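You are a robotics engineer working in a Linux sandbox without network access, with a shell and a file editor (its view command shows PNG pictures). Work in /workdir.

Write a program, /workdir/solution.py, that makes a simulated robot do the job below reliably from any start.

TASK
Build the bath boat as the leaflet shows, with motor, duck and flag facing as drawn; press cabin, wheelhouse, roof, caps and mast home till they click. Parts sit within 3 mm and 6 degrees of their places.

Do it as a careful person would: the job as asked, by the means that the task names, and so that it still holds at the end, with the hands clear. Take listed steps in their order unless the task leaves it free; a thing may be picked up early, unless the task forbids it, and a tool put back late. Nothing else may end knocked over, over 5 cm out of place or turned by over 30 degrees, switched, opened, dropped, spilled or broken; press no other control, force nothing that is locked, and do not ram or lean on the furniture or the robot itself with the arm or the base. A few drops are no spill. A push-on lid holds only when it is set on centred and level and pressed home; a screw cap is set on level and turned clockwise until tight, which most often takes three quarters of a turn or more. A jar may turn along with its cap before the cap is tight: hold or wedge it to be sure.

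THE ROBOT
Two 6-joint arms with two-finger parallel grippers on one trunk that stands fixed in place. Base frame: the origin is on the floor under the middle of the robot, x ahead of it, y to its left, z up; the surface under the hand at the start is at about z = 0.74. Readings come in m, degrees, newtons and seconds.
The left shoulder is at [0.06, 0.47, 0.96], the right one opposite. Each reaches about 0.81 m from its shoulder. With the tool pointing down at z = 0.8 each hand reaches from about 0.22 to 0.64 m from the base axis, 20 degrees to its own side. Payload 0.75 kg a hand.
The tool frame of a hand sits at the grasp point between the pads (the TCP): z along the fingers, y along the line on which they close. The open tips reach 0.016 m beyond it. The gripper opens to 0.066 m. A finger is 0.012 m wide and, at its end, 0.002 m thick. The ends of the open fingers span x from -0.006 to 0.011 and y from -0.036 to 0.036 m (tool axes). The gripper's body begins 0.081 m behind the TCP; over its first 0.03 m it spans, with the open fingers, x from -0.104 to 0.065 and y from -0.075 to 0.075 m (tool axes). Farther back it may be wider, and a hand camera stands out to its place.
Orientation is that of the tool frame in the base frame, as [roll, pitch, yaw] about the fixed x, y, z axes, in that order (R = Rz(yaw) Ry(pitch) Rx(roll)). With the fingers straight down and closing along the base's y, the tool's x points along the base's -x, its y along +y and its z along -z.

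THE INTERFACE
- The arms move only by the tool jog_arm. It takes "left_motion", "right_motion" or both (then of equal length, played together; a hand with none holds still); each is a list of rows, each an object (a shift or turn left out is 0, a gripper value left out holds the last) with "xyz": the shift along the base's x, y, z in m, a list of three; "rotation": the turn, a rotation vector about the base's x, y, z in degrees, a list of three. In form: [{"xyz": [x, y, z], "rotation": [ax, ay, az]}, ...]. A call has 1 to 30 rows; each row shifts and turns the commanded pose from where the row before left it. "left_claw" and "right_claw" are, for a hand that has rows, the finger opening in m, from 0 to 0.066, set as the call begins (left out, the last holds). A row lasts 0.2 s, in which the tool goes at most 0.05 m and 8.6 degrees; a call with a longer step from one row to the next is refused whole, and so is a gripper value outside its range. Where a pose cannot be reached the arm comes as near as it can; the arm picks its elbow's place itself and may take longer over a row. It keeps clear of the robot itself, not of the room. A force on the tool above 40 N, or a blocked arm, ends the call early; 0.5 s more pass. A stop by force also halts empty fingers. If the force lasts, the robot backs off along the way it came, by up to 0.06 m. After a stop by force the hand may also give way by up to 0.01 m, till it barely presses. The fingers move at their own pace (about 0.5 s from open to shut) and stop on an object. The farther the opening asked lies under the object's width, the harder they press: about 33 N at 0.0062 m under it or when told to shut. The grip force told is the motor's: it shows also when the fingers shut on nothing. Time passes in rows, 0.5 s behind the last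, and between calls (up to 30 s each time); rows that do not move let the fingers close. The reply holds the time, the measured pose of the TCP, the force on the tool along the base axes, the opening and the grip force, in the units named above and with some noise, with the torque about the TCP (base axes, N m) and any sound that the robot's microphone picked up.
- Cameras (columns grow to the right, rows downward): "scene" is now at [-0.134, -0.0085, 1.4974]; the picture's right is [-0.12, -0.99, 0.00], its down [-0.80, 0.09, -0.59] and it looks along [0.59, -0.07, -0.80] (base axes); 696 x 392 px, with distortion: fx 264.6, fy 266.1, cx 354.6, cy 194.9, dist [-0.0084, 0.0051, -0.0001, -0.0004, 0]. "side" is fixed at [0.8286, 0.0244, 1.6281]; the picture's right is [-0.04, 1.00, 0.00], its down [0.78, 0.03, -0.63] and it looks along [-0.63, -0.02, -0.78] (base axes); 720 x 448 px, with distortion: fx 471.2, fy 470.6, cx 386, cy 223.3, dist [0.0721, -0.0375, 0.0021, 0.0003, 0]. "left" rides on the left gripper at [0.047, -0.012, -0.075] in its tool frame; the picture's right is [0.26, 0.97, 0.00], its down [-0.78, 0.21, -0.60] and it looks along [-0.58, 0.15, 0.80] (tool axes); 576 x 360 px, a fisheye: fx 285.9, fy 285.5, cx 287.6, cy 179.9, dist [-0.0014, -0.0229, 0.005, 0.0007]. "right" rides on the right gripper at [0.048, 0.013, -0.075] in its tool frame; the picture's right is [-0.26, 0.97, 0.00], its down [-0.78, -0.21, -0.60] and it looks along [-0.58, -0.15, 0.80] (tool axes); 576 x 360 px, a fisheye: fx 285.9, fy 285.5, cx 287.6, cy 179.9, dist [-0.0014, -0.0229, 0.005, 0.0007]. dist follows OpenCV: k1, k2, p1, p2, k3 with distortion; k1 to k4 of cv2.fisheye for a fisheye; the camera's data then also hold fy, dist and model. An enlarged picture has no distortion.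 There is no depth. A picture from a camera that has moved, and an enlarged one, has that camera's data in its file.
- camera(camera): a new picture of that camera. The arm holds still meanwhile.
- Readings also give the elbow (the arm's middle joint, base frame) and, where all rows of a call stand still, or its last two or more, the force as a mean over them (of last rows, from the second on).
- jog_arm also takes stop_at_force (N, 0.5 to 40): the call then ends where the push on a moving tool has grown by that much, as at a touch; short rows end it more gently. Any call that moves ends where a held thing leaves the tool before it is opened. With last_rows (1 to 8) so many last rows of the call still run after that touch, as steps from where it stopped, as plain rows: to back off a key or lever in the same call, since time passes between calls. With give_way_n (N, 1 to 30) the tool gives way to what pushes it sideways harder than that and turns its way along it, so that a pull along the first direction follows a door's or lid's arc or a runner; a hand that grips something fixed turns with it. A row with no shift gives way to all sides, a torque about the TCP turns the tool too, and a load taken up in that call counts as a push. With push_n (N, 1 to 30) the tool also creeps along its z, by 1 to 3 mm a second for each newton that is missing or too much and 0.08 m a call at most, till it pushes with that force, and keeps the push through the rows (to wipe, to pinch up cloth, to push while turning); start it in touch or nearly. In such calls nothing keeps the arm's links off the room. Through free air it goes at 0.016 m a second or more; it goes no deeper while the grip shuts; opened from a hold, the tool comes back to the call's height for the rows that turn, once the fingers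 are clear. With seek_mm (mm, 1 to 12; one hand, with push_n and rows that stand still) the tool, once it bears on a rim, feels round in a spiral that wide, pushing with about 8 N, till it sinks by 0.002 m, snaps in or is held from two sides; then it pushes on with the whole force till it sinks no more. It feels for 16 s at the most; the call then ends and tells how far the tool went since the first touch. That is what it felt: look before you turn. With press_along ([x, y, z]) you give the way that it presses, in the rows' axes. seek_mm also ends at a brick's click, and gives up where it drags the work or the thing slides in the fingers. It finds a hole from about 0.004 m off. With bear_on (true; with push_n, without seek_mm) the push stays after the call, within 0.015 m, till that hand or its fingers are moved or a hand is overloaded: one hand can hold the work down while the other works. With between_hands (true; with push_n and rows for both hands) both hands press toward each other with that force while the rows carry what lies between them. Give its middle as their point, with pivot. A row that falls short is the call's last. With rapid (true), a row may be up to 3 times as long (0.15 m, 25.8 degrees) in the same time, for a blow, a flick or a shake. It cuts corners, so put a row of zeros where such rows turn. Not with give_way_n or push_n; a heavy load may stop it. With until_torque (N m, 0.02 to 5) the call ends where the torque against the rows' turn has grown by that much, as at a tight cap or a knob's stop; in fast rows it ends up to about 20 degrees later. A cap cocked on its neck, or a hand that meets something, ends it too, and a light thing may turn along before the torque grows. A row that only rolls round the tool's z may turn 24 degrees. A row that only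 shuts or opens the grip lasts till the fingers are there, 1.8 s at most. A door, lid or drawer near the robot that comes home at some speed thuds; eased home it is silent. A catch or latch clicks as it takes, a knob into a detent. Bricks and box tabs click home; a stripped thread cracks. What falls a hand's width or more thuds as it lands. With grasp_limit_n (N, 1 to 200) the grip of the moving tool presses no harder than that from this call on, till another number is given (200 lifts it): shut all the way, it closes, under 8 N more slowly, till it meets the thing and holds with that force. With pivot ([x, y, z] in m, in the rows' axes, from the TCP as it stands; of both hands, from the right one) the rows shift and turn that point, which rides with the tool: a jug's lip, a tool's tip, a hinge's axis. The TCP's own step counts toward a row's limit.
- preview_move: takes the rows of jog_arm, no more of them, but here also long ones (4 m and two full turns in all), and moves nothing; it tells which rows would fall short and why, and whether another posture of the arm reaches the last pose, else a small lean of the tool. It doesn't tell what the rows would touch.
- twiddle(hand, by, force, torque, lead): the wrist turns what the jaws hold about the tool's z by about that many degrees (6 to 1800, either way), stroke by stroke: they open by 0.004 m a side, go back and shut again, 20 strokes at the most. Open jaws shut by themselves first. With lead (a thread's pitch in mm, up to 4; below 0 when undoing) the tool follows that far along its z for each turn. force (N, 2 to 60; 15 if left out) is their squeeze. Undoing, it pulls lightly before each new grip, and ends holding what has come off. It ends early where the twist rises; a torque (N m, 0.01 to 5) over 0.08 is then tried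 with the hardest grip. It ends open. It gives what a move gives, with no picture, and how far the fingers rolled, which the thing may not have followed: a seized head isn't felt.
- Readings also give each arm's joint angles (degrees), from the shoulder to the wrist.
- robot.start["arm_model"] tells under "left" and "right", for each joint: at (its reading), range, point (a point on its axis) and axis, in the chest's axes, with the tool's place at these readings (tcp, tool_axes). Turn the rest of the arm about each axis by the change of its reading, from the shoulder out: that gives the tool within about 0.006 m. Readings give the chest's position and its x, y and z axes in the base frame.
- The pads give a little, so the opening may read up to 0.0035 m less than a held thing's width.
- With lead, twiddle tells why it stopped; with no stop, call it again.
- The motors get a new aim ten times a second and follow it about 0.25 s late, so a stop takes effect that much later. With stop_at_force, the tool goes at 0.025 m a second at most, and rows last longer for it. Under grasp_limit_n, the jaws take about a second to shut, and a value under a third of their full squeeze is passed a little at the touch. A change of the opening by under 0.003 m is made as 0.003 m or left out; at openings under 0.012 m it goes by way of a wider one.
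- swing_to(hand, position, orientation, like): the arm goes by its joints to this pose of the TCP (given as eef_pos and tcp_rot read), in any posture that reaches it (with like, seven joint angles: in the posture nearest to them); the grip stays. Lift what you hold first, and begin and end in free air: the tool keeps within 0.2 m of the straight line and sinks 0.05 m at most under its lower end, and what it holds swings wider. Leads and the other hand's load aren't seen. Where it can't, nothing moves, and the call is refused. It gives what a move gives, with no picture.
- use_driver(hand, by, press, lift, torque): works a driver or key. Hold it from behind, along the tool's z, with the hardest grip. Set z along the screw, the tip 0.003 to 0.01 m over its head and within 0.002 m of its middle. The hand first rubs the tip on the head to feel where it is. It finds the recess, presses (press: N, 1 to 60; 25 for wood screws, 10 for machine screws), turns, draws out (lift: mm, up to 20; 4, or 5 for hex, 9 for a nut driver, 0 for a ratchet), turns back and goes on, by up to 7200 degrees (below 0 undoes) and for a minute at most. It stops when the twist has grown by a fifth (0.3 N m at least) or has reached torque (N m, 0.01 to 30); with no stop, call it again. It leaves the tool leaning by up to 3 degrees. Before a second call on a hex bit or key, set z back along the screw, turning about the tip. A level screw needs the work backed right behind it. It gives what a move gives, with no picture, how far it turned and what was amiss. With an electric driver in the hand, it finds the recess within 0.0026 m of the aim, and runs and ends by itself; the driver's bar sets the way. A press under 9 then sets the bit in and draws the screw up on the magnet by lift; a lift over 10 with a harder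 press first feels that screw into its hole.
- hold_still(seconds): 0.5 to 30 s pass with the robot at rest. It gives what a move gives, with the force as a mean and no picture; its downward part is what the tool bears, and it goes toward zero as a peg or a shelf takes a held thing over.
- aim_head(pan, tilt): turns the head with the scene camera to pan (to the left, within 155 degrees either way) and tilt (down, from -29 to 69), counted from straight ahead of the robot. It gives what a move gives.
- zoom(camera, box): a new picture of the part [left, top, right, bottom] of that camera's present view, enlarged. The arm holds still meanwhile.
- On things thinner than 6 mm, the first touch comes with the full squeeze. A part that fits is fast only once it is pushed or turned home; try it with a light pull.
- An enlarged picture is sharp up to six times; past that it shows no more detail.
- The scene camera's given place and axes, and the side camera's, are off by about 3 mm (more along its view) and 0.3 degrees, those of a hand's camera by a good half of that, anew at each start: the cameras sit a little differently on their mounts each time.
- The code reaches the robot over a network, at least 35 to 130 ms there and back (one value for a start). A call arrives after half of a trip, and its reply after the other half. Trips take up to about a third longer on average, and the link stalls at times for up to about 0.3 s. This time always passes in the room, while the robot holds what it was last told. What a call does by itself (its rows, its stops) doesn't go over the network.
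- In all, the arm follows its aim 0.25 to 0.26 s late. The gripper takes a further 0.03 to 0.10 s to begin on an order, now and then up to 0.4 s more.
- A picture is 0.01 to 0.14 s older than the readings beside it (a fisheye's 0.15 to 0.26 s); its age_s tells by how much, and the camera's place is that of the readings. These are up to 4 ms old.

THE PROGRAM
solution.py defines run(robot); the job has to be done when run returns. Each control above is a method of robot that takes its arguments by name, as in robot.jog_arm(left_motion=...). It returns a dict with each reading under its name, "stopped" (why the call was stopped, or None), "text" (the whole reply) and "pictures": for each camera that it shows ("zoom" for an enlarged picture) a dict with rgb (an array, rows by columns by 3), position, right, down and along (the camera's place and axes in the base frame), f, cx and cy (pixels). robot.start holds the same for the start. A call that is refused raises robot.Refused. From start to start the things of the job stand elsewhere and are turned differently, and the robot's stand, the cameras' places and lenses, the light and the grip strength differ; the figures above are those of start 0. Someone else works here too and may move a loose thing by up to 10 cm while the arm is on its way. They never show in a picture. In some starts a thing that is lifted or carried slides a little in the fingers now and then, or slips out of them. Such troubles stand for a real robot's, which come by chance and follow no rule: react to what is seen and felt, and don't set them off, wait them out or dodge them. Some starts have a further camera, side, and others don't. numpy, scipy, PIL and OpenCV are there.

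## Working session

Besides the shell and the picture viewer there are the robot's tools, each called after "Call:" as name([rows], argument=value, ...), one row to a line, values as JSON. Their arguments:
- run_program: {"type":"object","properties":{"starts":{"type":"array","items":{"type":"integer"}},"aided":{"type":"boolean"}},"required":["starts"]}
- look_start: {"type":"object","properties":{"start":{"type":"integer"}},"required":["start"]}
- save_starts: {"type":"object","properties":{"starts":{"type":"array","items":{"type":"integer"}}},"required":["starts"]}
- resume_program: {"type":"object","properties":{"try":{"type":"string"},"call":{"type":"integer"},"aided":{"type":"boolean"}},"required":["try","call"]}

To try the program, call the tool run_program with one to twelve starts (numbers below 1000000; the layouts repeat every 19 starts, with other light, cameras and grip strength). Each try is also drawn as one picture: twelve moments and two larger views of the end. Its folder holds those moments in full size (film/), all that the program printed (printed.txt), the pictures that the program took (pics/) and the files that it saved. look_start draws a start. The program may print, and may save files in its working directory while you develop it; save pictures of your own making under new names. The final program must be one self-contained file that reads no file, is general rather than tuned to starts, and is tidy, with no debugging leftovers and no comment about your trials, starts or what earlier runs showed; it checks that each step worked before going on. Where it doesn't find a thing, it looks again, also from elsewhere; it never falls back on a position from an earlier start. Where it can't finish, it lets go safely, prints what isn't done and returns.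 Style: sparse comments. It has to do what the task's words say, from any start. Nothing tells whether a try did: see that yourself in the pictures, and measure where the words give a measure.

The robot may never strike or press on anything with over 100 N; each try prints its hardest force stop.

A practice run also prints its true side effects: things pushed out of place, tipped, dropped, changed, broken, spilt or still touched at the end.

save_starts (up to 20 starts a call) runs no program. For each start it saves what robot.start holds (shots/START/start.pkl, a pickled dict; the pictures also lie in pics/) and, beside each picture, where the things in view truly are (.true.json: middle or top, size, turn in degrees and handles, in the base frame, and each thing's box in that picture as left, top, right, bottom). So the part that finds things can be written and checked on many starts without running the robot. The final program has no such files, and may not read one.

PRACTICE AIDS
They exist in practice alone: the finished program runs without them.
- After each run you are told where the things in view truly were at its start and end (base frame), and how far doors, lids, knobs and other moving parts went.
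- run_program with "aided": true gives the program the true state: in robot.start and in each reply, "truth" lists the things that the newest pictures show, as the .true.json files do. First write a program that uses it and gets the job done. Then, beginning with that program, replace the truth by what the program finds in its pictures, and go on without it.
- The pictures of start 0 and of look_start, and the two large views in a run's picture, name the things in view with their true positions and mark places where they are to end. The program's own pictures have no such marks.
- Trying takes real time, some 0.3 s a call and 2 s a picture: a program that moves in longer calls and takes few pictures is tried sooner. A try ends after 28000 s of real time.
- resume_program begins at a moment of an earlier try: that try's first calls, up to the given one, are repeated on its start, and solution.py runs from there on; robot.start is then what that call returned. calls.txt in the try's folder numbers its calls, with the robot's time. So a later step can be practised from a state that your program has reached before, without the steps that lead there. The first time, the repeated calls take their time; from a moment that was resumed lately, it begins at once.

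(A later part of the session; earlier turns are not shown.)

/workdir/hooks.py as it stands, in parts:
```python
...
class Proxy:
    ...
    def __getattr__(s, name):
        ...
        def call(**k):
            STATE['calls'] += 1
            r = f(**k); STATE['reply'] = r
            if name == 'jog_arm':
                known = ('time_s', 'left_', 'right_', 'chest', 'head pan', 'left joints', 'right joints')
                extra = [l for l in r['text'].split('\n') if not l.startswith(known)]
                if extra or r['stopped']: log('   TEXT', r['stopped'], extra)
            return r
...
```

```bash
cd /workdir && sed -n 432,442p runs/034_start71/calls.txt | cut -c1-420; n=$(grep -n "TROUBLE" runs/034_start74/log.txt | head -1 | cut -d: -f1); grep -n "TROUBLE" runs/034_start*/log.txt | cut -c1-200 | grep -v start73; grep -n "TEXT" runs/034_start74/log.txt | grep -v snap | cut -c1-300
```

```text
432 805.8 s jog_arm
433 806.0 s zoom
434 807.8 s jog_arm
435 809.5 s jog_arm
436 810.9 s jog_arm
437 812.5 s jog_arm
438 814.6 s jog_arm
439 816.4 s jog_arm
440 818.3 s jog_arm
441 818.4 s zoom
442 820.3 s jog_arm
runs/034_start67/log.txt:172:[82] TROUBLE stopped in row 12 (left hand): the held thing left the tool; the commanded pose is now the measured one
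runs/034_start67/log.txt:1357:[566] TROUBLE the funnel is not where it was
runs/034_start70/log.txt:969:[396] TROUBLE the fingers missed the wheelhouse
runs/034_start70/log.txt:1162:[491] TROUBLE the roof is not where it was
runs/034_start74/log.txt:171:[80] TROUBLE stopped in row 5 (left hand): the held thing left the tool; the commanded pose is now the measured one
runs/034_start74/log.txt:260:[138] TROUBLE the motor is not where it was
runs/034_start74/log.txt:1058:[474] TROUBLE stopped in row 9 (left hand): the force on the tool passed its limit at 49 N (the readings are from after the stop); the commanded pose is now the measured 
runs/034_start76/log.txt:162:[75] TROUBLE stopped in row 6 (right hand): the held thing left the tool; the commanded pose is now the measured one
runs/034_start77/log.txt:1699:[658] TROUBLE the cap is not square in its seat
runs/034_start78/log.txt:557:[226] TROUBLE the paddle wheel has slid in the fingers
runs/034_start78/log.txt:912:[366] TROUBLE the cabin has slid in the fingers
runs/034_start78/log.txt:950:[377] TROUBLE the cabin has slid in the fingers
runs/034_start78/log.txt:1066:[423] TROUBLE the cabin has slid in the fingers
170:[80]    TEXT stopped in row 5 (left hand): the held thing left the tool; the commanded pose is now the measured one ['stopped in row 5 (left hand): the held thing left the tool; the commanded pose is now the measured one']
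1057:[474]    TEXT stopped in row 9 (left hand): the force on the tool passed its limit at 49 N (the readings are from after the stop); the commanded pose is now the measured one ['stops so far: 1, the hardest at 49 N', 'stopped in row 9 (left hand): the force on the tool passed its limit at 49 N (t
1059:[475]    TEXT None ['stops so far: 1, the hardest at 49 N']
1061:[476]    TEXT None ['stops so far: 1, the hardest at 49 N']
1063:[477]    TEXT None ['stops so far: 1, the hardest at 49 N']
1065:[478]    TEXT None ['stops so far: 1, the hardest at 49 N']
1070:[496]    TEXT None ['stops so far: 1, the hardest at 49 N']
1072:[497]    TEXT None ['stops so far: 1, the hardest at 49 N']
1074:[498]    TEXT None ['stops so far: 1, the hardest at 49 N']
1079:[500]    TEXT None ['stops so far: 1, the hardest at 49 N']
1082:[501]    TEXT None ['stops so far: 1, the hardest at 49 N']
1084:[502]    TEXT None ['stops so far: 1, the hardest at 49 N']
1090:[504]    TEXT None ['stops so far: 1, the hardest at 49 N']
1093:[505]    TEXT None ['stops so far: 1, the hardest at 49 N']
1096:[506]    TEXT None ['stops so far: 1, the hardest at 49 N']
1099:[507]    TEXT None ['stops so far: 1, the hardest at 49 N']
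1102:[508]    TEXT None ['stops so far: 1, the hardest at 49 N']
1105:[509]    TEXT None ['stops so far: 1, the hardest at 49 N']
1107:[510]    TEXT None ['stops so far: 1, the hardest at 49 N']
1110:[511]    TEXT None ['stops so far: 1, the hardest at 49 N']
1114:[512]    TEXT None ['stops so far: 1, the hardest at 49 N']
1116:[513]    TEXT None ['stops so far: 1, the hardest at 49 N']
1117:[514]    TEXT None ['stops so far: 1, the hardest at 49 N']
1119:[515]    TEXT None ['stops so far: 1, the hardest at 49 N']
1126:[517]    TEXT None ['stops so far: 1, the hardest at 49 N']
1129:[518]    TEXT None ['stops so far: 1, the hardest at 49 N']
1137:[520]    TEXT None ['stops so far: 1, the hardest at 49 N']
1140:[521]    TEXT None ['stops so far: 1, the hardest at 49 N']
1144:[522]    TEXT None ['stops so far: 1, the hardest at 49 N']
1146:[523]    TEXT None ['stops so far: 1, the hardest at 49 N']
1149:[524]    TEXT None ['stops so far: 1, the hardest at 49 N']
1152:[525]    TEXT None ['stops so far: 1, the hardest at 49 N']
1162:[527]    TEXT None ['stops so far: 1, the hardest at 49 N']
1164:[528]    TEXT None ['stops so far: 1, the hardest at 49 N']
1166:[529]    TEXT None ['stops so far: 1, the hardest at 49 N']
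1172:[531]    TEXT None ['stops so far: 1, the hardest at 49 N']
1175:[532]    TEXT None ['stops so far: 1, the hardest at 49 N']
1177:[533]    TEXT None ['stops so far: 1, the hardest at 49 N']
1184:[535]    TEXT None ['stops so far: 1, the hardest at 49 N']
1187:[536]    TEXT None ['stops so far: 1, the hardest at 49 N']
1190:[537]    TEXT None ['stops so far: 1, the hardest at 49 N']
1193:[538]    TEXT None ['stops so far: 1, the hardest at 49 N']
1196:[539]    TEXT None ['stops so far: 1, the hardest at 49 N']
1199:[540]    TEXT None ['stops so far: 1, the hardest at 49 N']
1202:[541]    TEXT None ['stops so far: 1, the hardest at 49 N']
1204:[542]    TEXT None ['stops so far: 1, the hardest at 49 N']
1207:[543]    TEXT None ['stops so far: 1, the hardest at 49 N']
1211:[544]    TEXT None ['stops so far: 1, the hardest at 49 N']
1213:[545]    TEXT None ['stops so far: 1, the hardest at 49 N']
1214:[546]    TEXT None ['stops so far: 1, the hardest at 49 N']
1216:[547]    TEXT None ['stops so far: 1, the hardest at 49 N']
1226:[549]    TEXT None ['stops so far: 1, the hardest at 49 N']
1229:[550]    TEXT None ['stops so far: 1, the hardest at 49 N']
1240:[552]    TEXT None ['stops so far: 1, the hardest at 49 N']
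1243:[553]    TEXT None ['stops so far: 1, the hardest at 49 N']
1255:[555]    TEXT None ['stops so far: 1, the hardest at 49 N']
1258:[556]    TEXT None ['stops so far: 1, the hardest at 49 N']
1261:[557]    TEXT None ['stops so far: 1, the hardest at 49 N']
1264:[558]    TEXT None ['stops so far: 1, the hardest at 49 N']
1267:[559]    TEXT None ['stops so far: 1, the hardest at 49 N']
1271:[560]    TEXT None ['stops so far: 1, the hardest at 49 N']
1274:[561]    TEXT None ['stops so far: 1, the hardest at 49 N']
1286:[563]    TEXT None ['stops so far: 1, the hardest at 49 N']
1290:[565]    TEXT None ['stops so far: 1, the hardest at 49 N']
1294:[566]    TEXT None ['stops so far: 1, the hardest at 49 N']
1296:[567]    TEXT None ['stops so far: 1, the hardest at 49 N']
1299:[568]    TEXT None ['stops so far: 1, the hardest at 49 N']
1302:[569]    TEXT None ['stops so far: 1, the hardest at 49 N']
1317:[571]    TEXT None ['stops so far: 1, the hardest at 49 N']
1319:[572]    TEXT None ['stops so far: 1, the hardest at 49 N']
1321:[573]    TEXT None ['stops so far: 1, the hardest at 49 N']
1323:[574]    TEXT None ['stops so far: 1, the hardest at 49 N']
1330:[576]    TEXT None ['stops so far: 1, the hardest at 49 N']
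1333:[577]    TEXT None ['stops so far: 1, the hardest at 49 N']
1335:[578]    TEXT None ['stops so far: 1, the hardest at 49 N']
1341:[580]    TEXT None ['stops so far: 1, the hardest at 49 N']
1344:[581]    TEXT None ['stops so far: 1, the hardest at 49 N']
1347:[582]    TEXT None ['stops so far: 1, the hardest at 49 N']
1350:[583]    TEXT None ['stops so far: 1, the hardest at 49 N']
1353:[584]    TEXT None ['stops so far: 1, the hardest at 49 N']
1355:[585]    TEXT None ['stops so far: 1, the hardest at 49 N']
1358:[586]    TEXT None ['stops so far: 1, the hardest at 49 N']
1362:[587]    TEXT None ['stops so far: 1, the hardest at 49 N']
1364:[588]    TEXT None ['stops so far: 1, the hardest at 49 N']
1376:[590]    TEXT None ['stops so far: 1, the hardest at 49 N']
1379:[591]    TEXT None ['stops so far: 1, the hardest at 49 N']
1392:[593]    TEXT None ['stops so far: 1, the hardest at 49 N']
1395:[594]    TEXT None ['stops so far: 1, the hardest at 49 N']
1409:[596]    TEXT None ['stops so far: 1, the hardest at 49 N']
1412:[597]    TEXT None ['stops so far: 1, the hardest at 49 N']
1415:[598]    TEXT None ['stops so far: 1, the hardest at 49 N']
1418:[599]    TEXT None ['stops so far: 1, the hardest at 49 N']
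1421:[600]    TEXT None ['stops so far: 1, the hardest at 49 N']
1425:[601]    TEXT None ['stops so far: 1, the hardest at 49 N']
1439:[603]    TEXT None ['stops so far: 1, the hardest at 49 N']
1441:[604]    TEXT None ['stops so far: 1, the hardest at 49 N']
1449:[607]    TEXT None ['stops so far: 1, the hardest at 49 N']
1451:[608]    TEXT None ['stops so far: 1, the hardest at 49 N']
1454:[609]    TEXT None ['stops so far: 1, the hardest at 49 N']
1457:[610]    TEXT None ['stops so far: 1, the hardest at 49 N']
1473:[612]    TEXT None ['stops so far: 1, the hardest at 49 N']
1475:[613]    TEXT None ['stops so far: 1, the hardest at 49 N']
1481:[615]    TEXT None ['stops so far: 1, the hardest at 49 N']
1484:[616]    TEXT None ['stops so far: 1, the hardest at 49 N']
1486:[617]    TEXT None ['stops so far: 1, the hardest at 49 N']
1493:[619]    TEXT None ['stops so far: 1, the hardest at 49 N']
1496:[620]    TEXT None ['stops so far: 1, the hardest at 49 N']
1499:[621]    TEXT None ['stops so far: 1, the hardest at 49 N']
1502:[622]    TEXT None ['stops so far: 1, the hardest at 49 N']
1505:[623]    TEXT None ['stops so far: 1, the hardest at 49 N']
1508:[624]    TEXT None ['stops so far: 1, the hardest at 49 N']
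1511:[625]    TEXT None ['stops so far: 1, the hardest at 49 N']
1513:[626]    TEXT None ['stops so far: 1, the hardest at 49 N']
1516:[627]    TEXT None ['stops so far: 1, the hardest at 49 N']
1520:[628]    TEXT None ['stops so far: 1, the hardest at 49 N']
1522:[629]    TEXT None ['stops so far: 1, the hardest at 49 N']
1524:[630]    TEXT None ['stops so far: 1, the hardest at 49 N']
1532:[632]    TEXT None ['stops so far: 1, the hardest at 49 N']
1535:[633]    TEXT None ['stops so far: 1, the hardest at 49 N']
1544:[635]    TEXT None ['stops so far: 1, the hardest at 49 N']
1547:[636]    TEXT None ['stops so far: 1, the hardest at 49 N']
1551:[637]    TEXT None ['stops so far: 1, the hardest at 49 N']
1553:[638]    TEXT None ['stops so far: 1, the hardest at 49 N']
1556:[639]    TEXT None ['stops so far: 1, the hardest at 49 N']
1559:[640]    TEXT None ['stops so far: 1, the hardest at 49 N']
1571:[642]    TEXT None ['stops so far: 1, the hardest at 49 N']
1573:[643]    TEXT None ['stops so far: 1, the hardest at 49 N']
1575:[644]    TEXT None ['stops so far: 1, the hardest at 49 N']
1583:[646]    TEXT None ['stops so far: 1, the hardest at 49 N']
1586:[647]    TEXT None ['stops so far: 1, the hardest at 49 N']
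1588:[648]    TEXT None ['stops so far: 1, the hardest at 49 N']
1597:[650]    TEXT None ['stops so far: 1, the hardest at 49 N']
1600:[651]    TEXT None ['stops so far: 1, the hardest at 49 N']
1603:[652]    TEXT None ['stops so far: 1, the hardest at 49 N']
1606:[653]    TEXT None ['stops so far: 1, the hardest at 49 N']
1609:[654]    TEXT None ['stops so far: 1, the hardest at 49 N']
1612:[655]    TEXT None ['stops so far: 1, the hardest at 49 N']
1614:[656]    TEXT None ['stops so far: 1, the hardest at 49 N']
1617:[657]    TEXT None ['stops so far: 1, the hardest at 49 N']
1621:[658]    TEXT None ['stops so far: 1, the hardest at 49 N']
1623:[659]    TEXT None ['stops so far: 1, the hardest at 49 N']
1625:[660]    TEXT None ['stops so far: 1, the hardest at 49 N']
1634:[662]    TEXT None ['stops so far: 1, the hardest at 49 N']
1637:[663]    TEXT None ['stops so far: 1, the hardest at 49 N']
1647:[665]    TEXT None ['stops so far: 1, the hardest at 49 N']
1650:[666]    TEXT None ['stops so far: 1, the hardest at 49 N']
1664:[668]    TEXT None ['stops so far: 1, the hardest at 49 N']
1667:[669]    TEXT None ['stops so far: 1, the hardest at 49 N']
1670:[670]    TEXT None ['stops so far: 1, the hardest at 49 N']
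1673:[671]    TEXT None ['stops so far: 1, the hardest at 49 N']
1676:[672]    TEXT None ['stops so far: 1, the hardest at 49 N']
1680:[673]    TEXT None ['stops so far: 1, the hardest at 49 N']
1683:[674]    TEXT None ['stops so far: 1, the hardest at 49 N']
1686:[675]    TEXT None ['stops so far: 1, the hardest at 49 N']
1689:[676]    TEXT None ['stops so far: 1, the hardest at 49 N']
1692:[677]    TEXT None ['stops so far: 1, the hardest at 49 N']
1697:[678]    TEXT None ['stops so far: 1, the hardest at 49 N']
1699:[679]    TEXT None ['stops so far: 1, the hardest at 49 N']
1702:[680]    TEXT None ['stops so far: 1, the hardest at 49 N']
1705:[681]    TEXT None ['stops so far: 1, the hardest at 49 N']
1721:[683]    TEXT None ['stops so far: 1, the hardest at 49 N']
1723:[684]    TEXT None ['stops so far: 1, the hardest at 49 N']
1725:[685]    TEXT None ['stops so far: 1, the hardest at 49 N']
1732:[687]    TEXT None ['stops so far: 1, the hardest at 49 N']
1735:[688]    TEXT None ['stops so far: 1, the hardest at 49 N']
1737:[689]    TEXT None ['stops so far: 1, the hardest at 49 N']
1745:[691]    TEXT None ['stops so far: 1, the hardest at 49 N']
1748:[692]    TEXT None ['stops so far: 1, the hardest at 49 N']
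1751:[693]    TEXT None ['stops so far: 1, the hardest at 49 N']
1754:[694]    TEXT None ['stops so far: 1, the hardest at 49 N']
1756:[695]    TEXT None ['stops so far: 1, the hardest at 49 N']
1759:[696]    TEXT None ['stops so far: 1, the hardest at 49 N']
1763:[697]    TEXT None ['stops so far: 1, the hardest at 49 N']
1765:[698]    TEXT None ['stops so far: 1, the hardest at 49 N']
1767:[699]    TEXT None ['stops so far: 1, the hardest at 49 N']
1776:[701]    TEXT None ['stops so far: 1, the hardest at 49 N']
1779:[702]    TEXT None ['stops so far: 1, the hardest at 49 N']
1788:[704]    TEXT None ['stops so far: 1, the hardest at 49 N']
1791:[705]    TEXT None ['stops so far: 1, the hardest at 49 N']
1795:[706]    TEXT None ['stops so far: 1, the hardest at 49 N']
1797:[707]    TEXT None ['stops so far: 1, the hardest at 49 N']
1800:[708]    TEXT None ['stops so far: 1, the hardest at 49 N']
1803:[709]    TEXT None ['stops so far: 1, the hardest at 49 N']
1817:[711]    TEXT None ['stops so far: 1, the hardest at 49 N']
1819:[712]    TEXT None ['stops so far: 1, the hardest at 49 N']
1821:[713]    TEXT None ['stops so far: 1, the hardest at 49 N']
1826:[715]    TEXT None ['stops so far: 1, the hardest at 49 N']
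1829:[716]    TEXT None ['stops so far: 1, the hardest at 49 N']
1831:[717]    TEXT None ['stops so far: 1, the hardest at 49 N']
1837:[719]    TEXT None ['stops so far: 1, the hardest at 49 N']
1840:[720]    TEXT None ['stops so far: 1, the hardest at 49 N']
1843:[721]    TEXT None ['stops so far: 1, the hardest at 49 N']
1846:[722]    TEXT None ['stops so far: 1, the hardest at 49 N']
1849:[723]    TEXT None ['stops so far: 1, the hardest at 49 N']
1852:[724]    TEXT None ['stops so far: 1, the hardest at 49 N']
1854:[725]    TEXT None ['stops so far: 1, the hardest at 49 N']
1857:[726]    TEXT None ['stops so far: 1, the hardest at 49 N']
1861:[727]    TEXT None ['stops so far: 1, the hardest at 49 N']
1863:[728]    TEXT None ['stops so far: 1, the hardest at 49 N']
1872:[730]    TEXT None ['stops so far: 1, the hardest at 49 N']
1875:[731]    TEXT None ['stops so far: 1, the hardest at 49 N']
1885:[733]    TEXT None ['stops so far: 1, the hardest at 49 N']
1888:[734]    TEXT None ['stops so far: 1, the hardest at 49 N']
1899:[736]    TEXT None ['stops so far: 1, the hardest at 49 N']
1902:[737]    TEXT None ['stops so far: 1, the hardest at 49 N']
1905:[738]    TEXT None ['stops so far: 1, the hardest at 49 N']
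1908:[739]    TEXT None ['stops so far: 1, the hardest at 49 N']
1911:[740]    TEXT None ['stops so far: 1, the hardest at 49 N']
1914:[741]    TEXT None ['stops so far: 1, the hardest at 49 N']
1918:[742]    TEXT None ['stops so far: 1, the hardest at 49 N']
1921:[743]    TEXT None ['stops so far: 1, the hardest at 49 N']
1924:[744]    TEXT None ['stops so far: 1, the hardest at 49 N']
1927:[745]    TEXT None ['stops so far: 1, the hardest at 49 N']
1930:[746]    TEXT None ['stops so far: 1, the hardest at 49 N']
1935:[747]    TEXT None ['stops so far: 1, the hardest at 49 N']
1937:[748]    TEXT None ['stops so far: 1, the hardest at 49 N']
1940:[749]    TEXT None ['stops so far: 1, the hardest at 49 N']
1943:[750]    TEXT None ['stops so far: 1, the hardest at 49 N']
1960:[752]    TEXT None ['stops so far: 1, the hardest at 49 N']
1962:[753]    TEXT None ['stops so far: 1, the hardest at 49 N']
1964:[754]    TEXT None ['stops so far: 1, the hardest at 49 N']
1969:[756]    TEXT None ['stops so far: 1, the hardest at 49 N']
1972:[757]    TEXT None ['stops so far: 1, the hardest at 49 N']
1974:[758]    TEXT None ['stops so far: 1, the hardest at 49 N']
1980:[760]    TEXT None ['stops so far: 1, the hardest at 49 N']
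1983:[761]    TEXT None ['stops so far: 1, the hardest at 49 N']
1986:[762]    TEXT None ['stops so far: 1, the hardest at 49 N']
1989:[763]    TEXT None ['stops so far: 1, the hardest at 49 N']
1992:[764]    TEXT None ['stops so far: 1, the hardest at 49 N']
1995:[765]    TEXT None ['stops so far: 1, the hardest at 49 N']
1997:[766]    TEXT None ['stops so far: 1, the hardest at 49 N']
2000:[767]    TEXT None ['stops so far: 1, the hardest at 49 N']
2004:[768]    TEXT None ['stops so far: 1, the hardest at 49 N']
2006:[769]    TEXT None ['stops so far: 1, the hardest at 49 N']
2016:[771]    TEXT None ['stops so far: 1, the hardest at 49 N']
2019:[772]    TEXT None ['stops so far: 1, the hardest at 49 N']
2031:[774]    TEXT None ['stops so far: 1, the hardest at 49 N']
2034:[775]    TEXT None ['stops so far: 1, the hardest at 49 N']
2047:[777]    TEXT None ['stops so far: 1, the hardest at 49 N']
2050:[778]    TEXT None ['stops so far: 1, the hardest at 49 N']
2053:[779]    TEXT None ['stops so far: 1, the hardest at 49 N']
2056:[780]    TEXT None ['stops so far: 1, the hardest at 49 N']
2059:[781]    TEXT None ['stops so far: 1, the hardest at 49 N']
2063:[782]    TEXT None ['stops so far: 1, the hardest at 49 N']
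2066:[783]    TEXT None ['stops so far: 1, the hardest at 49 N']
2069:[784]    TEXT None ['stops so far: 1, the hardest at 49 N']
2082:[786]    TEXT None ['stops so far: 1, the hardest at 49 N']
2086:[788]    TEXT None ['stops so far: 1, the hardest at 49 N']
2090:[789]    TEXT None ['stops so far: 1, the hardest at 49 N']
2092:[790]    TEXT None ['stops so far: 1, the hardest at 49 N']
2095:[791]    TEXT None ['stops so far: 1, the hardest at 49 N']
2098:[792]    TEXT None ['stops so far: 1, the hardest at 49 N']
2114:[794]    TEXT None ['stops so far: 1, the hardest at 49 N']
2116:[795]    TEXT None ['stops so far: 1, the hardest at 49 N']
2124:[797]    TEXT None ['stops so far: 1, the hardest at 49 N']
2127:[798]    TEXT None ['stops so far: 1, the hardest at 49 N']
2129:[799]    TEXT None ['stops so far: 1, the hardest at 49 N']
2137:[801]    TEXT None ['stops so far: 1, the hardest at 49 N']
2140:[802]    TEXT None ['stops so far: 1, the hardest at 49 N']
2143:[803]    TEXT None ['stops so far: 1, the hardest at 49 N']
2146:[804]    TEXT None ['stops so far: 1, the hardest at 49 N']
2149:[805]    TEXT None ['stops so far: 1, the hardest at 49 N']
2151:[806]    TEXT None ['stops so far: 1, the hardest at 49 N']
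2154:[807]    TEXT None ['stops so far: 1, the hardest at 49 N']
2158:[808]    TEXT None ['stops so far: 1, the hardest at 49 N']
2160:[809]    TEXT None ['stops so far: 1, the hardest at 49 N']
2171:[811]    TEXT None ['stops so far: 1, the hardest at 49 N']
2174:[812]    TEXT None ['stops so far: 1, the hardest at 49 N']
2186:[814]    TEXT None ['stops so far: 1, the hardest at 49 N']
2189:[815]    TEXT None ['stops so far: 1, the hardest at 49 N']
2202:[817]    TEXT None ['stops so far: 1, the hardest at 49 N']
2205:[818]    TEXT None ['stops so far: 1, the hardest at 49 N']
2208:[819]    TEXT None ['stops so far: 1, the hardest at 49 N']
2211:[820]    TEXT None ['stops so far: 1, the hardest at 49 N']
2214:[821]    TEXT None ['stops so far: 1, the hardest at 49 N']
2217:[822]    TEXT None ['stops so far: 1, the hardest at 49 N']
2221:[823]    TEXT None ['stops so far: 1, the hardest at 49 N']
2224:[824]    TEXT None ['stops so far: 1, the hardest at 49 N']
2227:[825]    TEXT None ['stops so far: 1, the hardest at 49 N']
2240:[827]    TEXT None ['stops so far: 1, the hardest at 49 N']
2244:[829]    TEXT None ['stops so far: 1, the hardest at 49 N']
2248:[830]    TEXT None ['stops so far: 1, the hardest at 49 N']
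2250:[831]    TEXT None ['stops so far: 1, the hardest at 49 N']
2253:[832]    TEXT None ['stops so far: 1, the hardest at 49 N']
2256:[833]    TEXT None ['stops so far: 1, the hardest at 49 N']
2272:[835]    TEXT None ['stops so far: 1, the hardest at 49 N']
2274:[836]    TEXT None ['stops so far: 1, the hardest at 49 N']
2279:[838]    TEXT None ['stops so far: 1, the hardest at 49 N']
2282:[839]    TEXT None ['stops so far: 1, the hardest at 49 N']
2284:[840]    TEXT None ['stops so far: 1, the hardest at 49 N']
2290:[842]    TEXT None ['stops so far: 1, the hardest at 49 N']
2293:[843]    TEXT None ['stops so far: 1, the hardest at 49 N']
2296:[844]    TEXT None ['stops so far: 1, the hardest at 49 N']
2299:[845]    TEXT None ['stops so far: 1, the hardest at 49 N']
2302:[846]    TEXT None ['stops so far: 1, the hardest at 49 N']
2304:[847]    TEXT None ['stops so far: 1, the hardest at 49 N']
2307:[848]    TEXT None ['stops so far: 1, the hardest at 49 N']
2311:[849]    TEXT None ['stops so far: 1, the hardest at 49 N']
2313:[850]    TEXT None ['stops so far: 1, the hardest at 49 N']
2315:[851]    TEXT None ['stops so far: 1, the hardest at 49 N']
2324:[853]    TEXT None ['stops so far: 1, the hardest at 49 N']
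2327:[854]    TEXT None ['stops so far: 1, the hardest at 49 N']
2337:[856]    TEXT None ['stops so far: 1, the hardest at 49 N']
2340:[857]    TEXT None ['stops so far: 1, the hardest at 49 N']
2351:[859]    TEXT None ['stops so far: 1, the hardest at 49 N']
2354:[860]    TEXT None ['stops so far: 1, the hardest at 49 N']
2357:[861]    TEXT None ['stops so far: 1, the hardest at 49 N']
2360:[862]    TEXT None ['stops so far: 1, the hardest at 49 N']
2363:[863]    TEXT None ['stops so far: 1, the hardest at 49 N']
2367:[864]    TEXT None ['stops so far: 1, the hardest at 49 N']
2370:[865]    TEXT None ['stops so far: 1, the hardest at 49 N']
2373:[866]    TEXT None ['stops so far: 1, the hardest at 49 N']
2378:[867]    TEXT None ['stops so far: 1, the hardest at 49 N']
2380:[868]    TEXT None ['stops so far: 1, the hardest at 49 N']
2383:[869]    TEXT None ['stops so far: 1, the hardest at 49 N']
2386:[870]    TEXT None ['stops so far: 1, the hardest at 49 N']
2400:[872]    TEXT None ['stops so far: 1, the hardest at 49 N']
2402:[873]    TEXT None ['stops so far: 1, the hardest at 49 N']
2404:[874]    TEXT None ['stops so far: 1, the hardest at 49 N']
2409:[876]    TEXT None ['stops so far: 1, the hardest at 49 N']
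2412:[877]    TEXT None ['stops so far: 1, the hardest at 49 N']
2414:[878]    TEXT None ['stops so far: 1, the hardest at 49 N']
2420:[880]    TEXT None ['stops so far: 1, the hardest at 49 N']
2423:[881]    TEXT None ['stops so far: 1, the hardest at 49 N']
2426:[882]    TEXT None ['stops so far: 1, the hardest at 49 N']
2429:[883]    TEXT None ['stops so far: 1, the hardest at 49 N']
2432:[884]    TEXT None ['stops so far: 1, the hardest at 49 N']
2434:[885]    TEXT None ['stops so far: 1, the hardest at 49 N']
2437:[886]    TEXT None ['stops so far: 1, the hardest at 49 N']
2441:[887]    TEXT None ['stops so far: 1, the hardest at 49 N']
2443:[888]    TEXT None ['stops so far: 1, the hardest at 49 N']
2444:[889]    TEXT None ['stops so far: 1, the hardest at 49 N']
2446:[890]    TEXT None ['stops so far: 1, the hardest at 49 N']
2455:[892]    TEXT None ['stops so far: 1, the hardest at 49 N']
2458:[893]    TEXT None ['stops so far: 1, the hardest at 49 N']
2468:[895]    TEXT None ['stops so far: 1, the hardest at 49 N']
2471:[896]    TEXT None ['stops so far: 1, the hardest at 49 N']
2482:[898]    TEXT None ['stops so far: 1, the hardest at 49 N']
2485:[899]    TEXT None ['stops so far: 1, the hardest at 49 N']
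2488:[900]    TEXT None ['stops so far: 1, the hardest at 49 N']
2491:[901]    TEXT None ['stops so far: 1, the hardest at 49 N']
2494:[902]    TEXT None ['stops so far: 1, the hardest at 49 N']
2497:[903]    TEXT None ['stops so far: 1, the hardest at 49 N']
2501:[904]    TEXT None ['stops so far: 1, the hardest at 49 N']
2504:[905]    TEXT None ['stops so far: 1, the hardest at 49 N']
2507:[906]    TEXT None ['stops so far: 1, the hardest at 49 N']
2510:[907]    TEXT None ['stops so far: 1, the hardest at 49 N']
2515:[908]    TEXT None ['stops so far: 1, the hardest at 49 N']
2517:[909]    TEXT None ['stops so far: 1, the hardest at 49 N']
2520:[910]    TEXT None ['stops so far: 1, the hardest at 49 N']
2523:[911]    TEXT None ['stops so far: 1, the hardest at 49 N']
2536:[913]    TEXT None ['stops so far: 1, the hardest at 49 N']
2538:[914]    TEXT None ['stops so far: 1, the hardest at 49 N']
2540:[915]    TEXT None ['stops so far: 1, the hardest at 49 N']
2547:[917]    TEXT None ['stops so far: 1, the hardest at 49 N']
2550:[918]    TEXT None ['stops so far: 1, the hardest at 49 N']
2552:[919]    TEXT None ['stops so far: 1, the hardest at 49 N']
2560:[921]    TEXT None ['stops so far: 1, the hardest at 49 N']
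2563:[922]    TEXT None ['stops so far: 1, the hardest at 49 N']
2566:[923]    TEXT None ['stops so far: 1, the hardest at 49 N']
2569:[924]    TEXT None ['stops so far: 1, the hardest at 49 N']
2572:[925]    TEXT None ['stops so far: 1, the hardest at 49 N']
2574:[926]    TEXT None ['stops so far: 1, the hardest at 49 N']
2577:[927]    TEXT None ['stops so far: 1, the hardest at 49 N']
2580:[928]    TEXT None ['stops so far: 1, the hardest at 49 N']
2584:[929]    TEXT None ['stops so far: 1, the hardest at 49 N']
2586:[930]    TEXT None ['stops so far: 1, the hardest at 49 N']
2588:[931]    TEXT None ['stops so far: 1, the hardest at 49 N']
2596:[933]    TEXT None ['stops so far: 1, the hardest at 49 N']
2599:[934]    TEXT None ['stops so far: 1, the hardest at 49 N']
2608:[936]    TEXT None ['stops so far: 1, the hardest at 49 N']
2611:[937]    TEXT None ['stops so far: 1, the hardest at 49 N']
2621:[939]    TEXT None ['stops so far: 1, the hardest at 49 N']
2624:[940]    TEXT None ['stops so far: 1, the hardest at 49 N']
2627:[941]    TEXT None ['stops so far: 1, the hardest at 49 N']
2630:[942]    TEXT None ['stops so far: 1, the hardest at 49 N']
2633:[943]    TEXT None ['stops so far: 1, the hardest at 49 N']
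2636:[944]    TEXT None ['stops so far: 1, the hardest at 49 N']
2647:[946]    TEXT None ['stops so far: 1, the hardest at 49 N']
2649:[947]    TEXT None ['stops so far: 1, the hardest at 49 N']
2653:[949]    TEXT None ['stops so far: 1, the hardest at 49 N']
2657:[950]    TEXT None ['stops so far: 1, the hardest at 49 N']
2659:[951]    TEXT None ['stops so far: 1, the hardest at 49 N']
2662:[952]    TEXT None ['stops so far: 1, the hardest at 49 N']
2665:[953]    TEXT None ['stops so far: 1, the hardest at 49 N']
2674:[955]    TEXT None ['stops so far: 1, the hardest at 49 N']
2676:[956]    TEXT None ['stops so far: 1, the hardest at 49 N']
```

```bash
cd /workdir && sed -i "s/known = ('time_s',/known = ('stops so far', 'time_s',/" hooks.py && sed -n 1036,1070p runs/034_start74/log.txt | grep -v "stops so far'\]\|fit \|TEXT None" | cut -c1-200; echo ....; sed -n 935,972p runs/034_start70/log.txt | grep -v "miss \|fit " | cut -c1-200
```

```text
[465]   l go p[0.351, 0.2662, 0.8944] off [-21.3, 11.2, 0.1] [-3.6, -2.4, 0.6] F [9, -7, -2] w65.8  q [-34, 6, 116, -2, 53, 85]
[466]   l go p[0.3662, 0.2596, 0.8164] off [-6.0, 4.7, 1.8] [-0.5, -0.1, -0.1] F [2, -2, 5] w65.8  q [-34, 20, 114, -1, 45, 85]
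[466]   LOOK 71 l ['wheelhouse']
[467]     = wheelhouse at [0.3664, 0.2501, 0.765] yaw -142.5 tilt 89.9 sd [0.3, 0.3, 0.4] [0.2, 0.3, 0.4]
[468]   l go p[0.3721, 0.255, 0.806] off [-0.2, 0.1, -0.5] [-0.0, -0.2, -0.2] F [-8, 6, 2] w65.8  q ++--+-
[468]       miss [0.1, -0.1, 0.5] [0.2, -0.1, 0.2] 
[469]   l grip 44.0 -> 43.8 F [-8, 6, 2] 0.0
[470]   l go p[0.3742, 0.2534, 0.7987] off [2.6, -1.9, 2.3] [-0.6, -0.7, 0.1] F [-1, 1, 6] w44.0  q ++00--
[470]       miss [-2.8, 2.1, -2.2] [0.4, 0.1, -0.2] 
[470]   LOOK 72 l ['wheelhouse']
[471]     = wheelhouse at [0.3664, 0.2501, 0.765] yaw -147.8 tilt 89.9 sd [0.2, 0.3, 0.4] [0.2, 0.2, 0.3]
[472]   l go p[0.3742, 0.2534, 0.7984] off [3.0, -2.3, 10.3] [-0.9, -1.0, -0.0] F [-6, 5, 22] w44.2  q 0+0+--
[472]       miss [-3.4, 2.5, -9.9] [0.5, 0.0, -0.2] 
[473]   l go p[0.3751, 0.2529, 0.798] off [4.7, -3.2, 18.6] [-1.1, -1.4, 0.0] F [-11, 8, 36] w45.1  q 0+0+--
[473]       miss [-5.0, 3.5, -18.5] [0.6, 0.1, -0.2] 
[474]    TEXT stopped in row 9 (left hand): the force on the tool passed its limit at 49 N (the readings are from after the stop); the commanded pose is now the measured one ['stops so far: 1, the har
[474] TROUBLE stopped in row 9 (left hand): the force on the tool passed its limit at 49 N (the readings are from after the stop); the commanded pose is now the measured one
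[475]   l go p[0.3744, 0.253, 0.7991] off [0.1, -0.2, 0.2] [0.0, -0.0, 0.0] F [-3, 2, 5] w44.2  q [-34, 23, 113, -1, 42, 84]
[476]   l go p[0.3749, 0.2525, 0.816] off [0.5, -0.5, -3.2] [0.1, 0.1, 0.0] F [0, 0, -7] w43.8  q ---++-
[477]   l go p[0.376, 0.2516, 0.9151] off [1.2, -0.9, -0.9] [-0.1, 0.0, -0.1] F [0, 0, -7] w43.8  q [-34, 10, 105, -1, 63, 84]
[478]   l go p[0.2511, 0.4575, 1.0831] off [1.1, -2.6, 3.1] [1.4, 0.7, 0.1] F [7, -1, 3] w43.8  q [-5, -30, 114, 1, 97, -3]
[495] SITS wheelhouse False [-272.0, 19.9, -61.0] [20.6, 88.1, -20.6]
[495] PLAN wheelhouse left final False cost 8.8 lean 0->0 w34 goal [0.382, 0.23, 0.765]  t 0
[495] PICK wheelhouse
....
[383]     = deck at [0.2842, -0.0243, 0.8077] yaw -88.8 tilt 0.1 sd [0.3, 0.3, 0.3] [0.2, 0.2, 0.3]
[383]     = duck at [0.285, -0.0599, 0.8243] yaw -89.3 tilt 0.3 sd [0.3, 0.3, 0.6] [0.6, 0.6, 1.0]
[383]     = hull at [0.2837, -0.0324, 0.7628] yaw -89.9 tilt 0.1 sd [0.3, 0.3, 0.4] [0.1, 0.1, 0.2]
[383] PUT done, snapped False
[383] SITS duck True [0.4, 0.1, 0.1] [0.1, -0.3, -0.5]
[383] STEP 6 wheelhouse call 383
[383] SITS wheelhouse False [-262.2, 131.2, -61.4] [85.0, 34.4, 34.6]
[383] PLAN wheelhouse left final True cost 6.5 lean 60->30 w34 goal [0.285, -0.058, 0.805]  t 0
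[383] SITS wheelhouse False [-262.2, 131.2, -61.4] [85.0, 34.4, 34.6]
[383] PICK wheelhouse
[384]   l go p[0.2829, -0.0467, 0.8994] off [0.2, -0.2, -0.2] [-0.0, 0.0, 0.0] F [7, -17, -1] w65.9  q [-68, 46, 50, 2, 81, -117]
[385]   l go p[0.3839, 0.2604, 0.9024] off [-3.4, 4.1, 2.7] [0.4, 0.4, 0.4] F [4, -9, -5] w65.9  q [-60, 23, 111, 59, 77, -136]
[386]   l go p[0.4177, 0.2091, 0.8128] off [0.8, 1.1, -0.2] [-0.1, 0.0, 0.4] F [-5, 7, 4] w65.9  q [-60, 43, 95, 60, 74, -140]
[386]   LOOK 63 l ['wheelhouse']
[387]     = wheelhouse at [0.4109, 0.2067, 0.765] yaw -65.8 tilt 90.0 sd [0.3, 0.5, 0.3] [0.2, 0.2, 0.4]
[388]   l go p[0.4168, 0.2087, 0.8048] off [0.1, 0.5, -0.2] [0.2, 0.1, 0.3] F [-4, 7, 5] w65.9  q -+-+--
[389]   l grip 44.0 -> 43.8 F [-2, 4, 4] 0.0
[390]   l go p[0.4177, 0.2058, 0.7993] off [1.6, -3.0, 4.4] [-0.9, -0.5, -0.4] F [1, -2, 5] w43.8  q -+----
[390]   LOOK 64 l ['wheelhouse']
[391]     = wheelhouse at [0.4109, 0.2067, 0.765] yaw 52.0 tilt 90.0 sd [0.3, 0.4, 0.2] [0.2, 0.2, 0.3]
[392]   l go p[0.4201, 0.2061, 0.7976] off [4.7, -3.3, 10.6] [0.4, -1.0, -1.3] F [-3, 5, 18] w43.8  q -+0---
[393]   l go p[0.4218, 0.2046, 0.7971] off [7.1, -5.4, 19.2] [0.9, -1.7, -1.9] F [-2, 3, 26] w43.8  q 0+0---
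[394]   l go p[0.4238, 0.2037, 0.797] off [9.7, -6.6, 24.2] [0.9, -2.1, -2.3] F [-4, 6, 30] w43.8  q 0+0---
[395]   l grip 44.0 -> 43.8 F [-4, 6, 30] 0.0
[396]   l go p[0.4237, 0.2054, 0.828] off [-0.2, 1.8, -3.9] [1.0, 0.4, -0.2] F [5, -8, -8] w43.8  q 0-+-++
[396] TROUBLE the fingers missed the wheelhouse
[397]   l go p[0.4254, 0.2028, 0.9291] off [1.6, -2.6, 1.2] [-0.4, -0.1, -0.4] F [1, -1, -6] w43.8  q [-60, 30, 95, 62, 81, -127]
[398]   l go p[0.2501, 0.459, 1.0899] off [0.1, -0.8, 9.9] [-1.7, -0.7, 0.8] F [8, -1, 4] w43.8  q [-2, -33, 115, -1, 96, -4]
[415] SITS wheelhouse False [-262.2, 131.4, -61.4] [85.0, 34.4, 34.5]
```

```bash
cd /workdir && python3 mont.py t.png 4 0.48 runs/034_start74/look071.jpg runs/034_start74/look072.jpg runs/034_start70/look063.jpg runs/034_start70/look064.jpg; sed -n 60,135p src/m_plan.py
```

```text
        return y.astype(int).clip(0, 1599) * 850 + x.astype(int).clip(0, 849)

    def clearance(self, P, *margins):
        """How high each set of points stays over the relief when that is grown sideways by each margin."""
        cells = self.cells(P)
        return [(P[..., 2] - self.grown(int(mm * self.care)).take(cells)).min(-1) for mm in margins]

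    def flat_round(self):
        """For each cell, how far level ground reaches on all sides."""
        height = self.maps[0]
        flat = (self.grown(1) - height < 0.002) & (height < BOARD_TOP + 0.002)
        return cv2.distanceTransform(flat.astype(np.uint8), cv2.DIST_L2, 3) * MM


class Grasps:
    """All the ways to pinch a kind of part in which the hand stays clear of it: tool poses in the part's frame."""

    def __init__(self, kind):
        rows = []
        for grip, flip, a, depth in itertools.product(kind.grips, (1, -1), range(0, 360, 10), (12.5, 9.5)):
            y = flip * grip.axis
            z = rot(grip.axis * a * DEG) @ (-EZ if abs(y[2]) < 0.5 else -unit(grip.point))
            R = np.c_[np.cross(y, z), y, z]
            beak_hidden = (1 - R[0, 0]) / 2 * (kind is DUCK)
            rows.append((pose(grip.point - R @ [PINCH, 0, depth * MM], R), grip.width, grip.builds,
                         grip.cost + 0.25 * (depth > 11) + 1.5 * beak_hidden, depth * MM))
        T, width, builds, cost, depth = (np.array(column) for column in zip(*rows))
        play = np.minimum(0.005, (0.066 - width) / 2)
        ok = np.array([self.clear(kind, *row) for row in zip(T, width, play)])
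        self.T, self.width, self.builds, self.cost, self.depth, self.play = (
            column[ok] for column in (T, width, builds, cost, depth, play))

    def with_one_more(self, like, T):
        more = copy.copy(self)
        for name, column in vars(self).items():
            setattr(more, name, np.concatenate([column, [T if name == "T" else column[like]]]))
        return more

    @staticmethod
    def clear(kind, T, width, play):
        x, y, z = apply(inv(T), surface(kind.shape, 2.5)).T / MM
        near = (z < 17) & (np.abs(y) > width / MM / 2 + 0.4)
        x0, x1, inner, outer = (np.interp(z[near], FINGER[:, 0], FINGER[:, k]) for k in range(1, 5))
        out = np.abs(y[near]) - width / MM / 2
        touches = (x[near] > x0 - 1) & (x[near] < x1 + 1) & (out > inner + 0.4 + 1.6 * (kind is HULL))
        return z.min() > -60 and not np.any(touches & (out < outer + play / MM + 1))


grasps_of = functools.lru_cache(None)(Grasps)


def beyond(value, start, scale):
    return np.maximum((value - start) / scale, 0) ** 2


def posture_cost(tool, T):
    q, kin = tool.joints_for(T), tool.kin
    bend = q[:, 2] - kin.crook + min(0, tool.offsets[2])
    pitch = q[:, 4] + min(0, tool.offsets[4])
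    ok = np.all((q > kin.low + 7 * DEG) & (q < kin.high - 7 * DEG), 1) & (np.abs(q[:, 0]) < 120 * DEG)
    ok &= (bend > 22 * DEG) & (pitch > 15 * DEG) & (np.abs(q[:, 3]) < 150 * DEG)
    cost = (0.8 * beyond(bend, 45 * DEG, -23 * DEG) + 0.6 * beyond(pitch, 35 * DEG, -15 * DEG)
            + 0.3 * beyond(np.abs(q[:, 3]), 0, 90 * DEG) + 0.2 * beyond(np.abs(q[:, 5]), 90 * DEG, 90 * DEG))
    return np.where(ok, cost, np.inf)


def room_cost(relief, side, T, width, play):
    """Infinite where the hand would touch something, else the more the tighter it is."""
    wide = (width / 2 + play)[:, None, None]
    tips = np.concatenate([placed(T, TIPS[0], TIPS[1] * w) for w in (wide, width[:, None, None] / 2)], 1)
    tips = relief.clearance(tips, 2, 4, 9)
    shanks = relief.clearance(placed(T, SHANKS[0], SHANKS[1] * wide), 4, 7, 13)
    housing = relief.clearance(placed(T, housing_points(side)), 10, 15, 24)
    tight = [(a < least) | (b < 2 * least) | (c < over) for a, b, c, least, over in
             zip(tips, shanks, housing, (0.0008, 0.001, 0.002), (0.005, 0.009, 0.016))]
    return np.where(tight[0], np.inf, 1.5 * tight[1] + 0.3 * tight[2])
```

View /workdir/t.png

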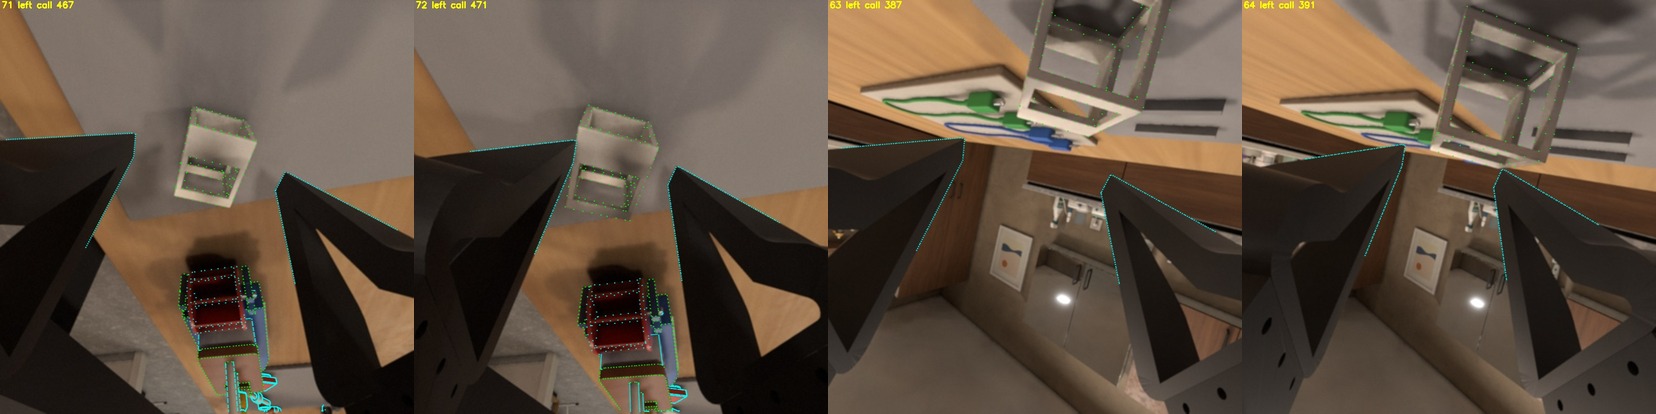

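```bash
cd /workdir && sed -n 135,232p src/m_plan.py; grep -n "PINCH =" src/*.py; for r in 020 029 030 031 034; do grep -h "TROUBLE the fingers missed" runs/${r}_start*/log.txt | sed 's/.*missed the//' | sort | uniq -c | tr '\n' ';'; echo; done
```

```text
    return np.where(tight[0], np.inf, 1.5 * tight[1] + 0.3 * tight[2])


def grasp_costs(arm, grasps, poses, relief, lift=0.03, seated=False, wanted=True):
    """What it costs an arm to hold a part at each of these poses with each grasp."""
    poses = np.array(poses)
    lean = np.arccos(-(poses[:, 2, :3] @ grasps.T[:, :3, 2].T).clip(-1, 1))
    slope = np.arcsin(np.abs(poses[:, 2, :3] @ grasps.T[:, :3, 1].T).clip(0, 1))
    i, j = np.nonzero((lean < 62 * DEG) & (slope < 28 * DEG) & wanted & (grasps.builds | (not seated)))
    T = poses[i] @ grasps.T[j]
    cost = np.maximum(posture_cost(arm.tool, T), posture_cost(arm.tool, pose(lift * EZ) @ T))
    cost += (5 if seated else 1) * beyond(lean[i, j], 0, 45 * DEG) + beyond(slope[i, j], 0, 20 * DEG) + grasps.cost[j]
    open_ones = np.flatnonzero(np.isfinite(cost))
    for k in np.array_split(open_ones, len(open_ones) // 300 + 1):
        cost[k] += room_cost(relief, arm.side, T[k], grasps.width[j[k]], grasps.play[j[k]])
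    table = np.full(lean.shape, np.inf)
    table[i, j] = cost
    return table


class Move:
    def __init__(self, arm, grasps, index, goal, final, cost):
        self.arm, self.index, self.goal, self.final, self.cost = arm, index, goal, final, cost
        self.grasp, self.width = grasps.T[index], grasps.width[index]
        self.opening = self.width + 2 * grasps.play[index]
        self.pinch = np.array([PINCH, 0, grasps.depth[index]])


def plan(arms, kind, start, goals, relief, stops=(), entry=0.0, seated=False, goal_costs=0.0, hold=None, shunned=()):
    """The first move on the cheapest way from the start to one of the goals, maybe by way of stops, or None.

    hold: the move whose grasp is already made. shunned: moves that went wrong."""
    grasps = grasps_of(kind)
    if hold:
        actual = inv(hold.arm.held.local)
        slid = gap(actual, grasps.T[hold.index])[:3]
        grasps = grasps.with_one_more(hold.index, shifted(actual, unit(slid) * min(norm(slid), 0.003)))
    n = len(grasps.T)

    def costs(poses, wanted=True, **more):
        wanted = np.broadcast_to(wanted, n * len(arms)).reshape(-1, n)
        return np.hstack([grasp_costs(arm, grasps, poses, relief, wanted=w, **more) for arm, w in zip(arms, wanted)])

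    if hold:
        first = np.where(np.arange(n * len(arms)) == n * arms.index(hold.arm) + n - 1, 0, np.inf)
    else:
        first = costs([start])[0]
    if np.isinf(first).all():
        return None
    alike = np.zeros((len(arms), n))
    for move in shunned:
        alike[arms.index(move.arm)] += 1.5 * ((grasps.T[:, :3, :3] * move.grasp[:3, :3]).sum((1, 2)) > 2.6)
    last = costs(goals, True if len(stops) else np.isfinite(first), lift=entry + 0.02, seated=seated)
    tables, places = [last + np.reshape(goal_costs, (-1, 1)) + alike.ravel()], [goals]
    if len(stops):
        between = costs(stops)
        for _ in range(2):
            tables.append(between + (between + tables[-1].min(0)).min(1)[:, None] + EXTRA_MOVE)
            places.append(stops)
    totals = [table + first + (0 if hold else alike.ravel()) for table in tables]
    k = int(np.argmin([total.min() for total in totals]))
    i, j = np.unravel_index(totals[k].argmin(), totals[k].shape)
    if np.isinf(totals[k][i, j]):
        return None
    move = Move(arms[j // n], grasps, j % n, places[k][i], k == 0, totals[k][i, j])
    move.index = hold.index if hold else move.index
    return move


def levelled(kind, down):
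    """The nearest direction that points down when a part lies flat."""
    ways = [EZ, -EZ] + ([unit(down * [1, 1, 0])] if kind.rolls else [EX, -EX, EY, -EY])
    return max(ways, key=lambda way: way @ down)


def resting(shape, down, yaw, spot):
    R = rz(yaw) @ align(down, -EZ)
    return pose([*(spot - R @ shape.middle)[:2], spot[2] - (shape.convex @ R[2]).min()], R)


def free_spots(arms, relief, inside, radius, count=4):
    """Level, open places on the table for setting a part down, some for each arm."""
    P = np.dstack(np.meshgrid(np.arange(0.24, 0.6, 0.01), np.arange(-0.6, 0.6, 0.01), [0.0])).reshape(-1, 3)
    P = P[inside(P)]
    cells = relief.cells(P)
    P[:, 2] = relief.maps[0].take(cells)
    low = relief.maps[0] < BOARD_TOP + 0.003
    room = cv2.distanceTransform(low.astype(np.uint8), cv2.DIST_L2, 3).take(cells) * MM
    level_enough = relief.flat_round().take(cells) > radius + 0.008
    spots = []
    for arm in arms:
        reach = np.linalg.norm((P - arm.kin.shoulder)[:, :2], axis=1)
        cost = beyond(room - radius, 0.07, -0.035) + beyond(reach, 0.42, 0.08) + beyond(reach, 0.34, -0.08)
        cost[~level_enough | (reach > 0.62)] = np.inf
        for _ in range(count):
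            if np.isfinite(cost).any():
                spots.append(P[cost.argmin()])
                cost[np.linalg.norm(P - spots[-1], axis=1) < 0.06] = np.inf
src/m_plan.py:5:PINCH = 3.8 * MM


      3  ballast;

      2  cabin;      1  wheelhouse;
```

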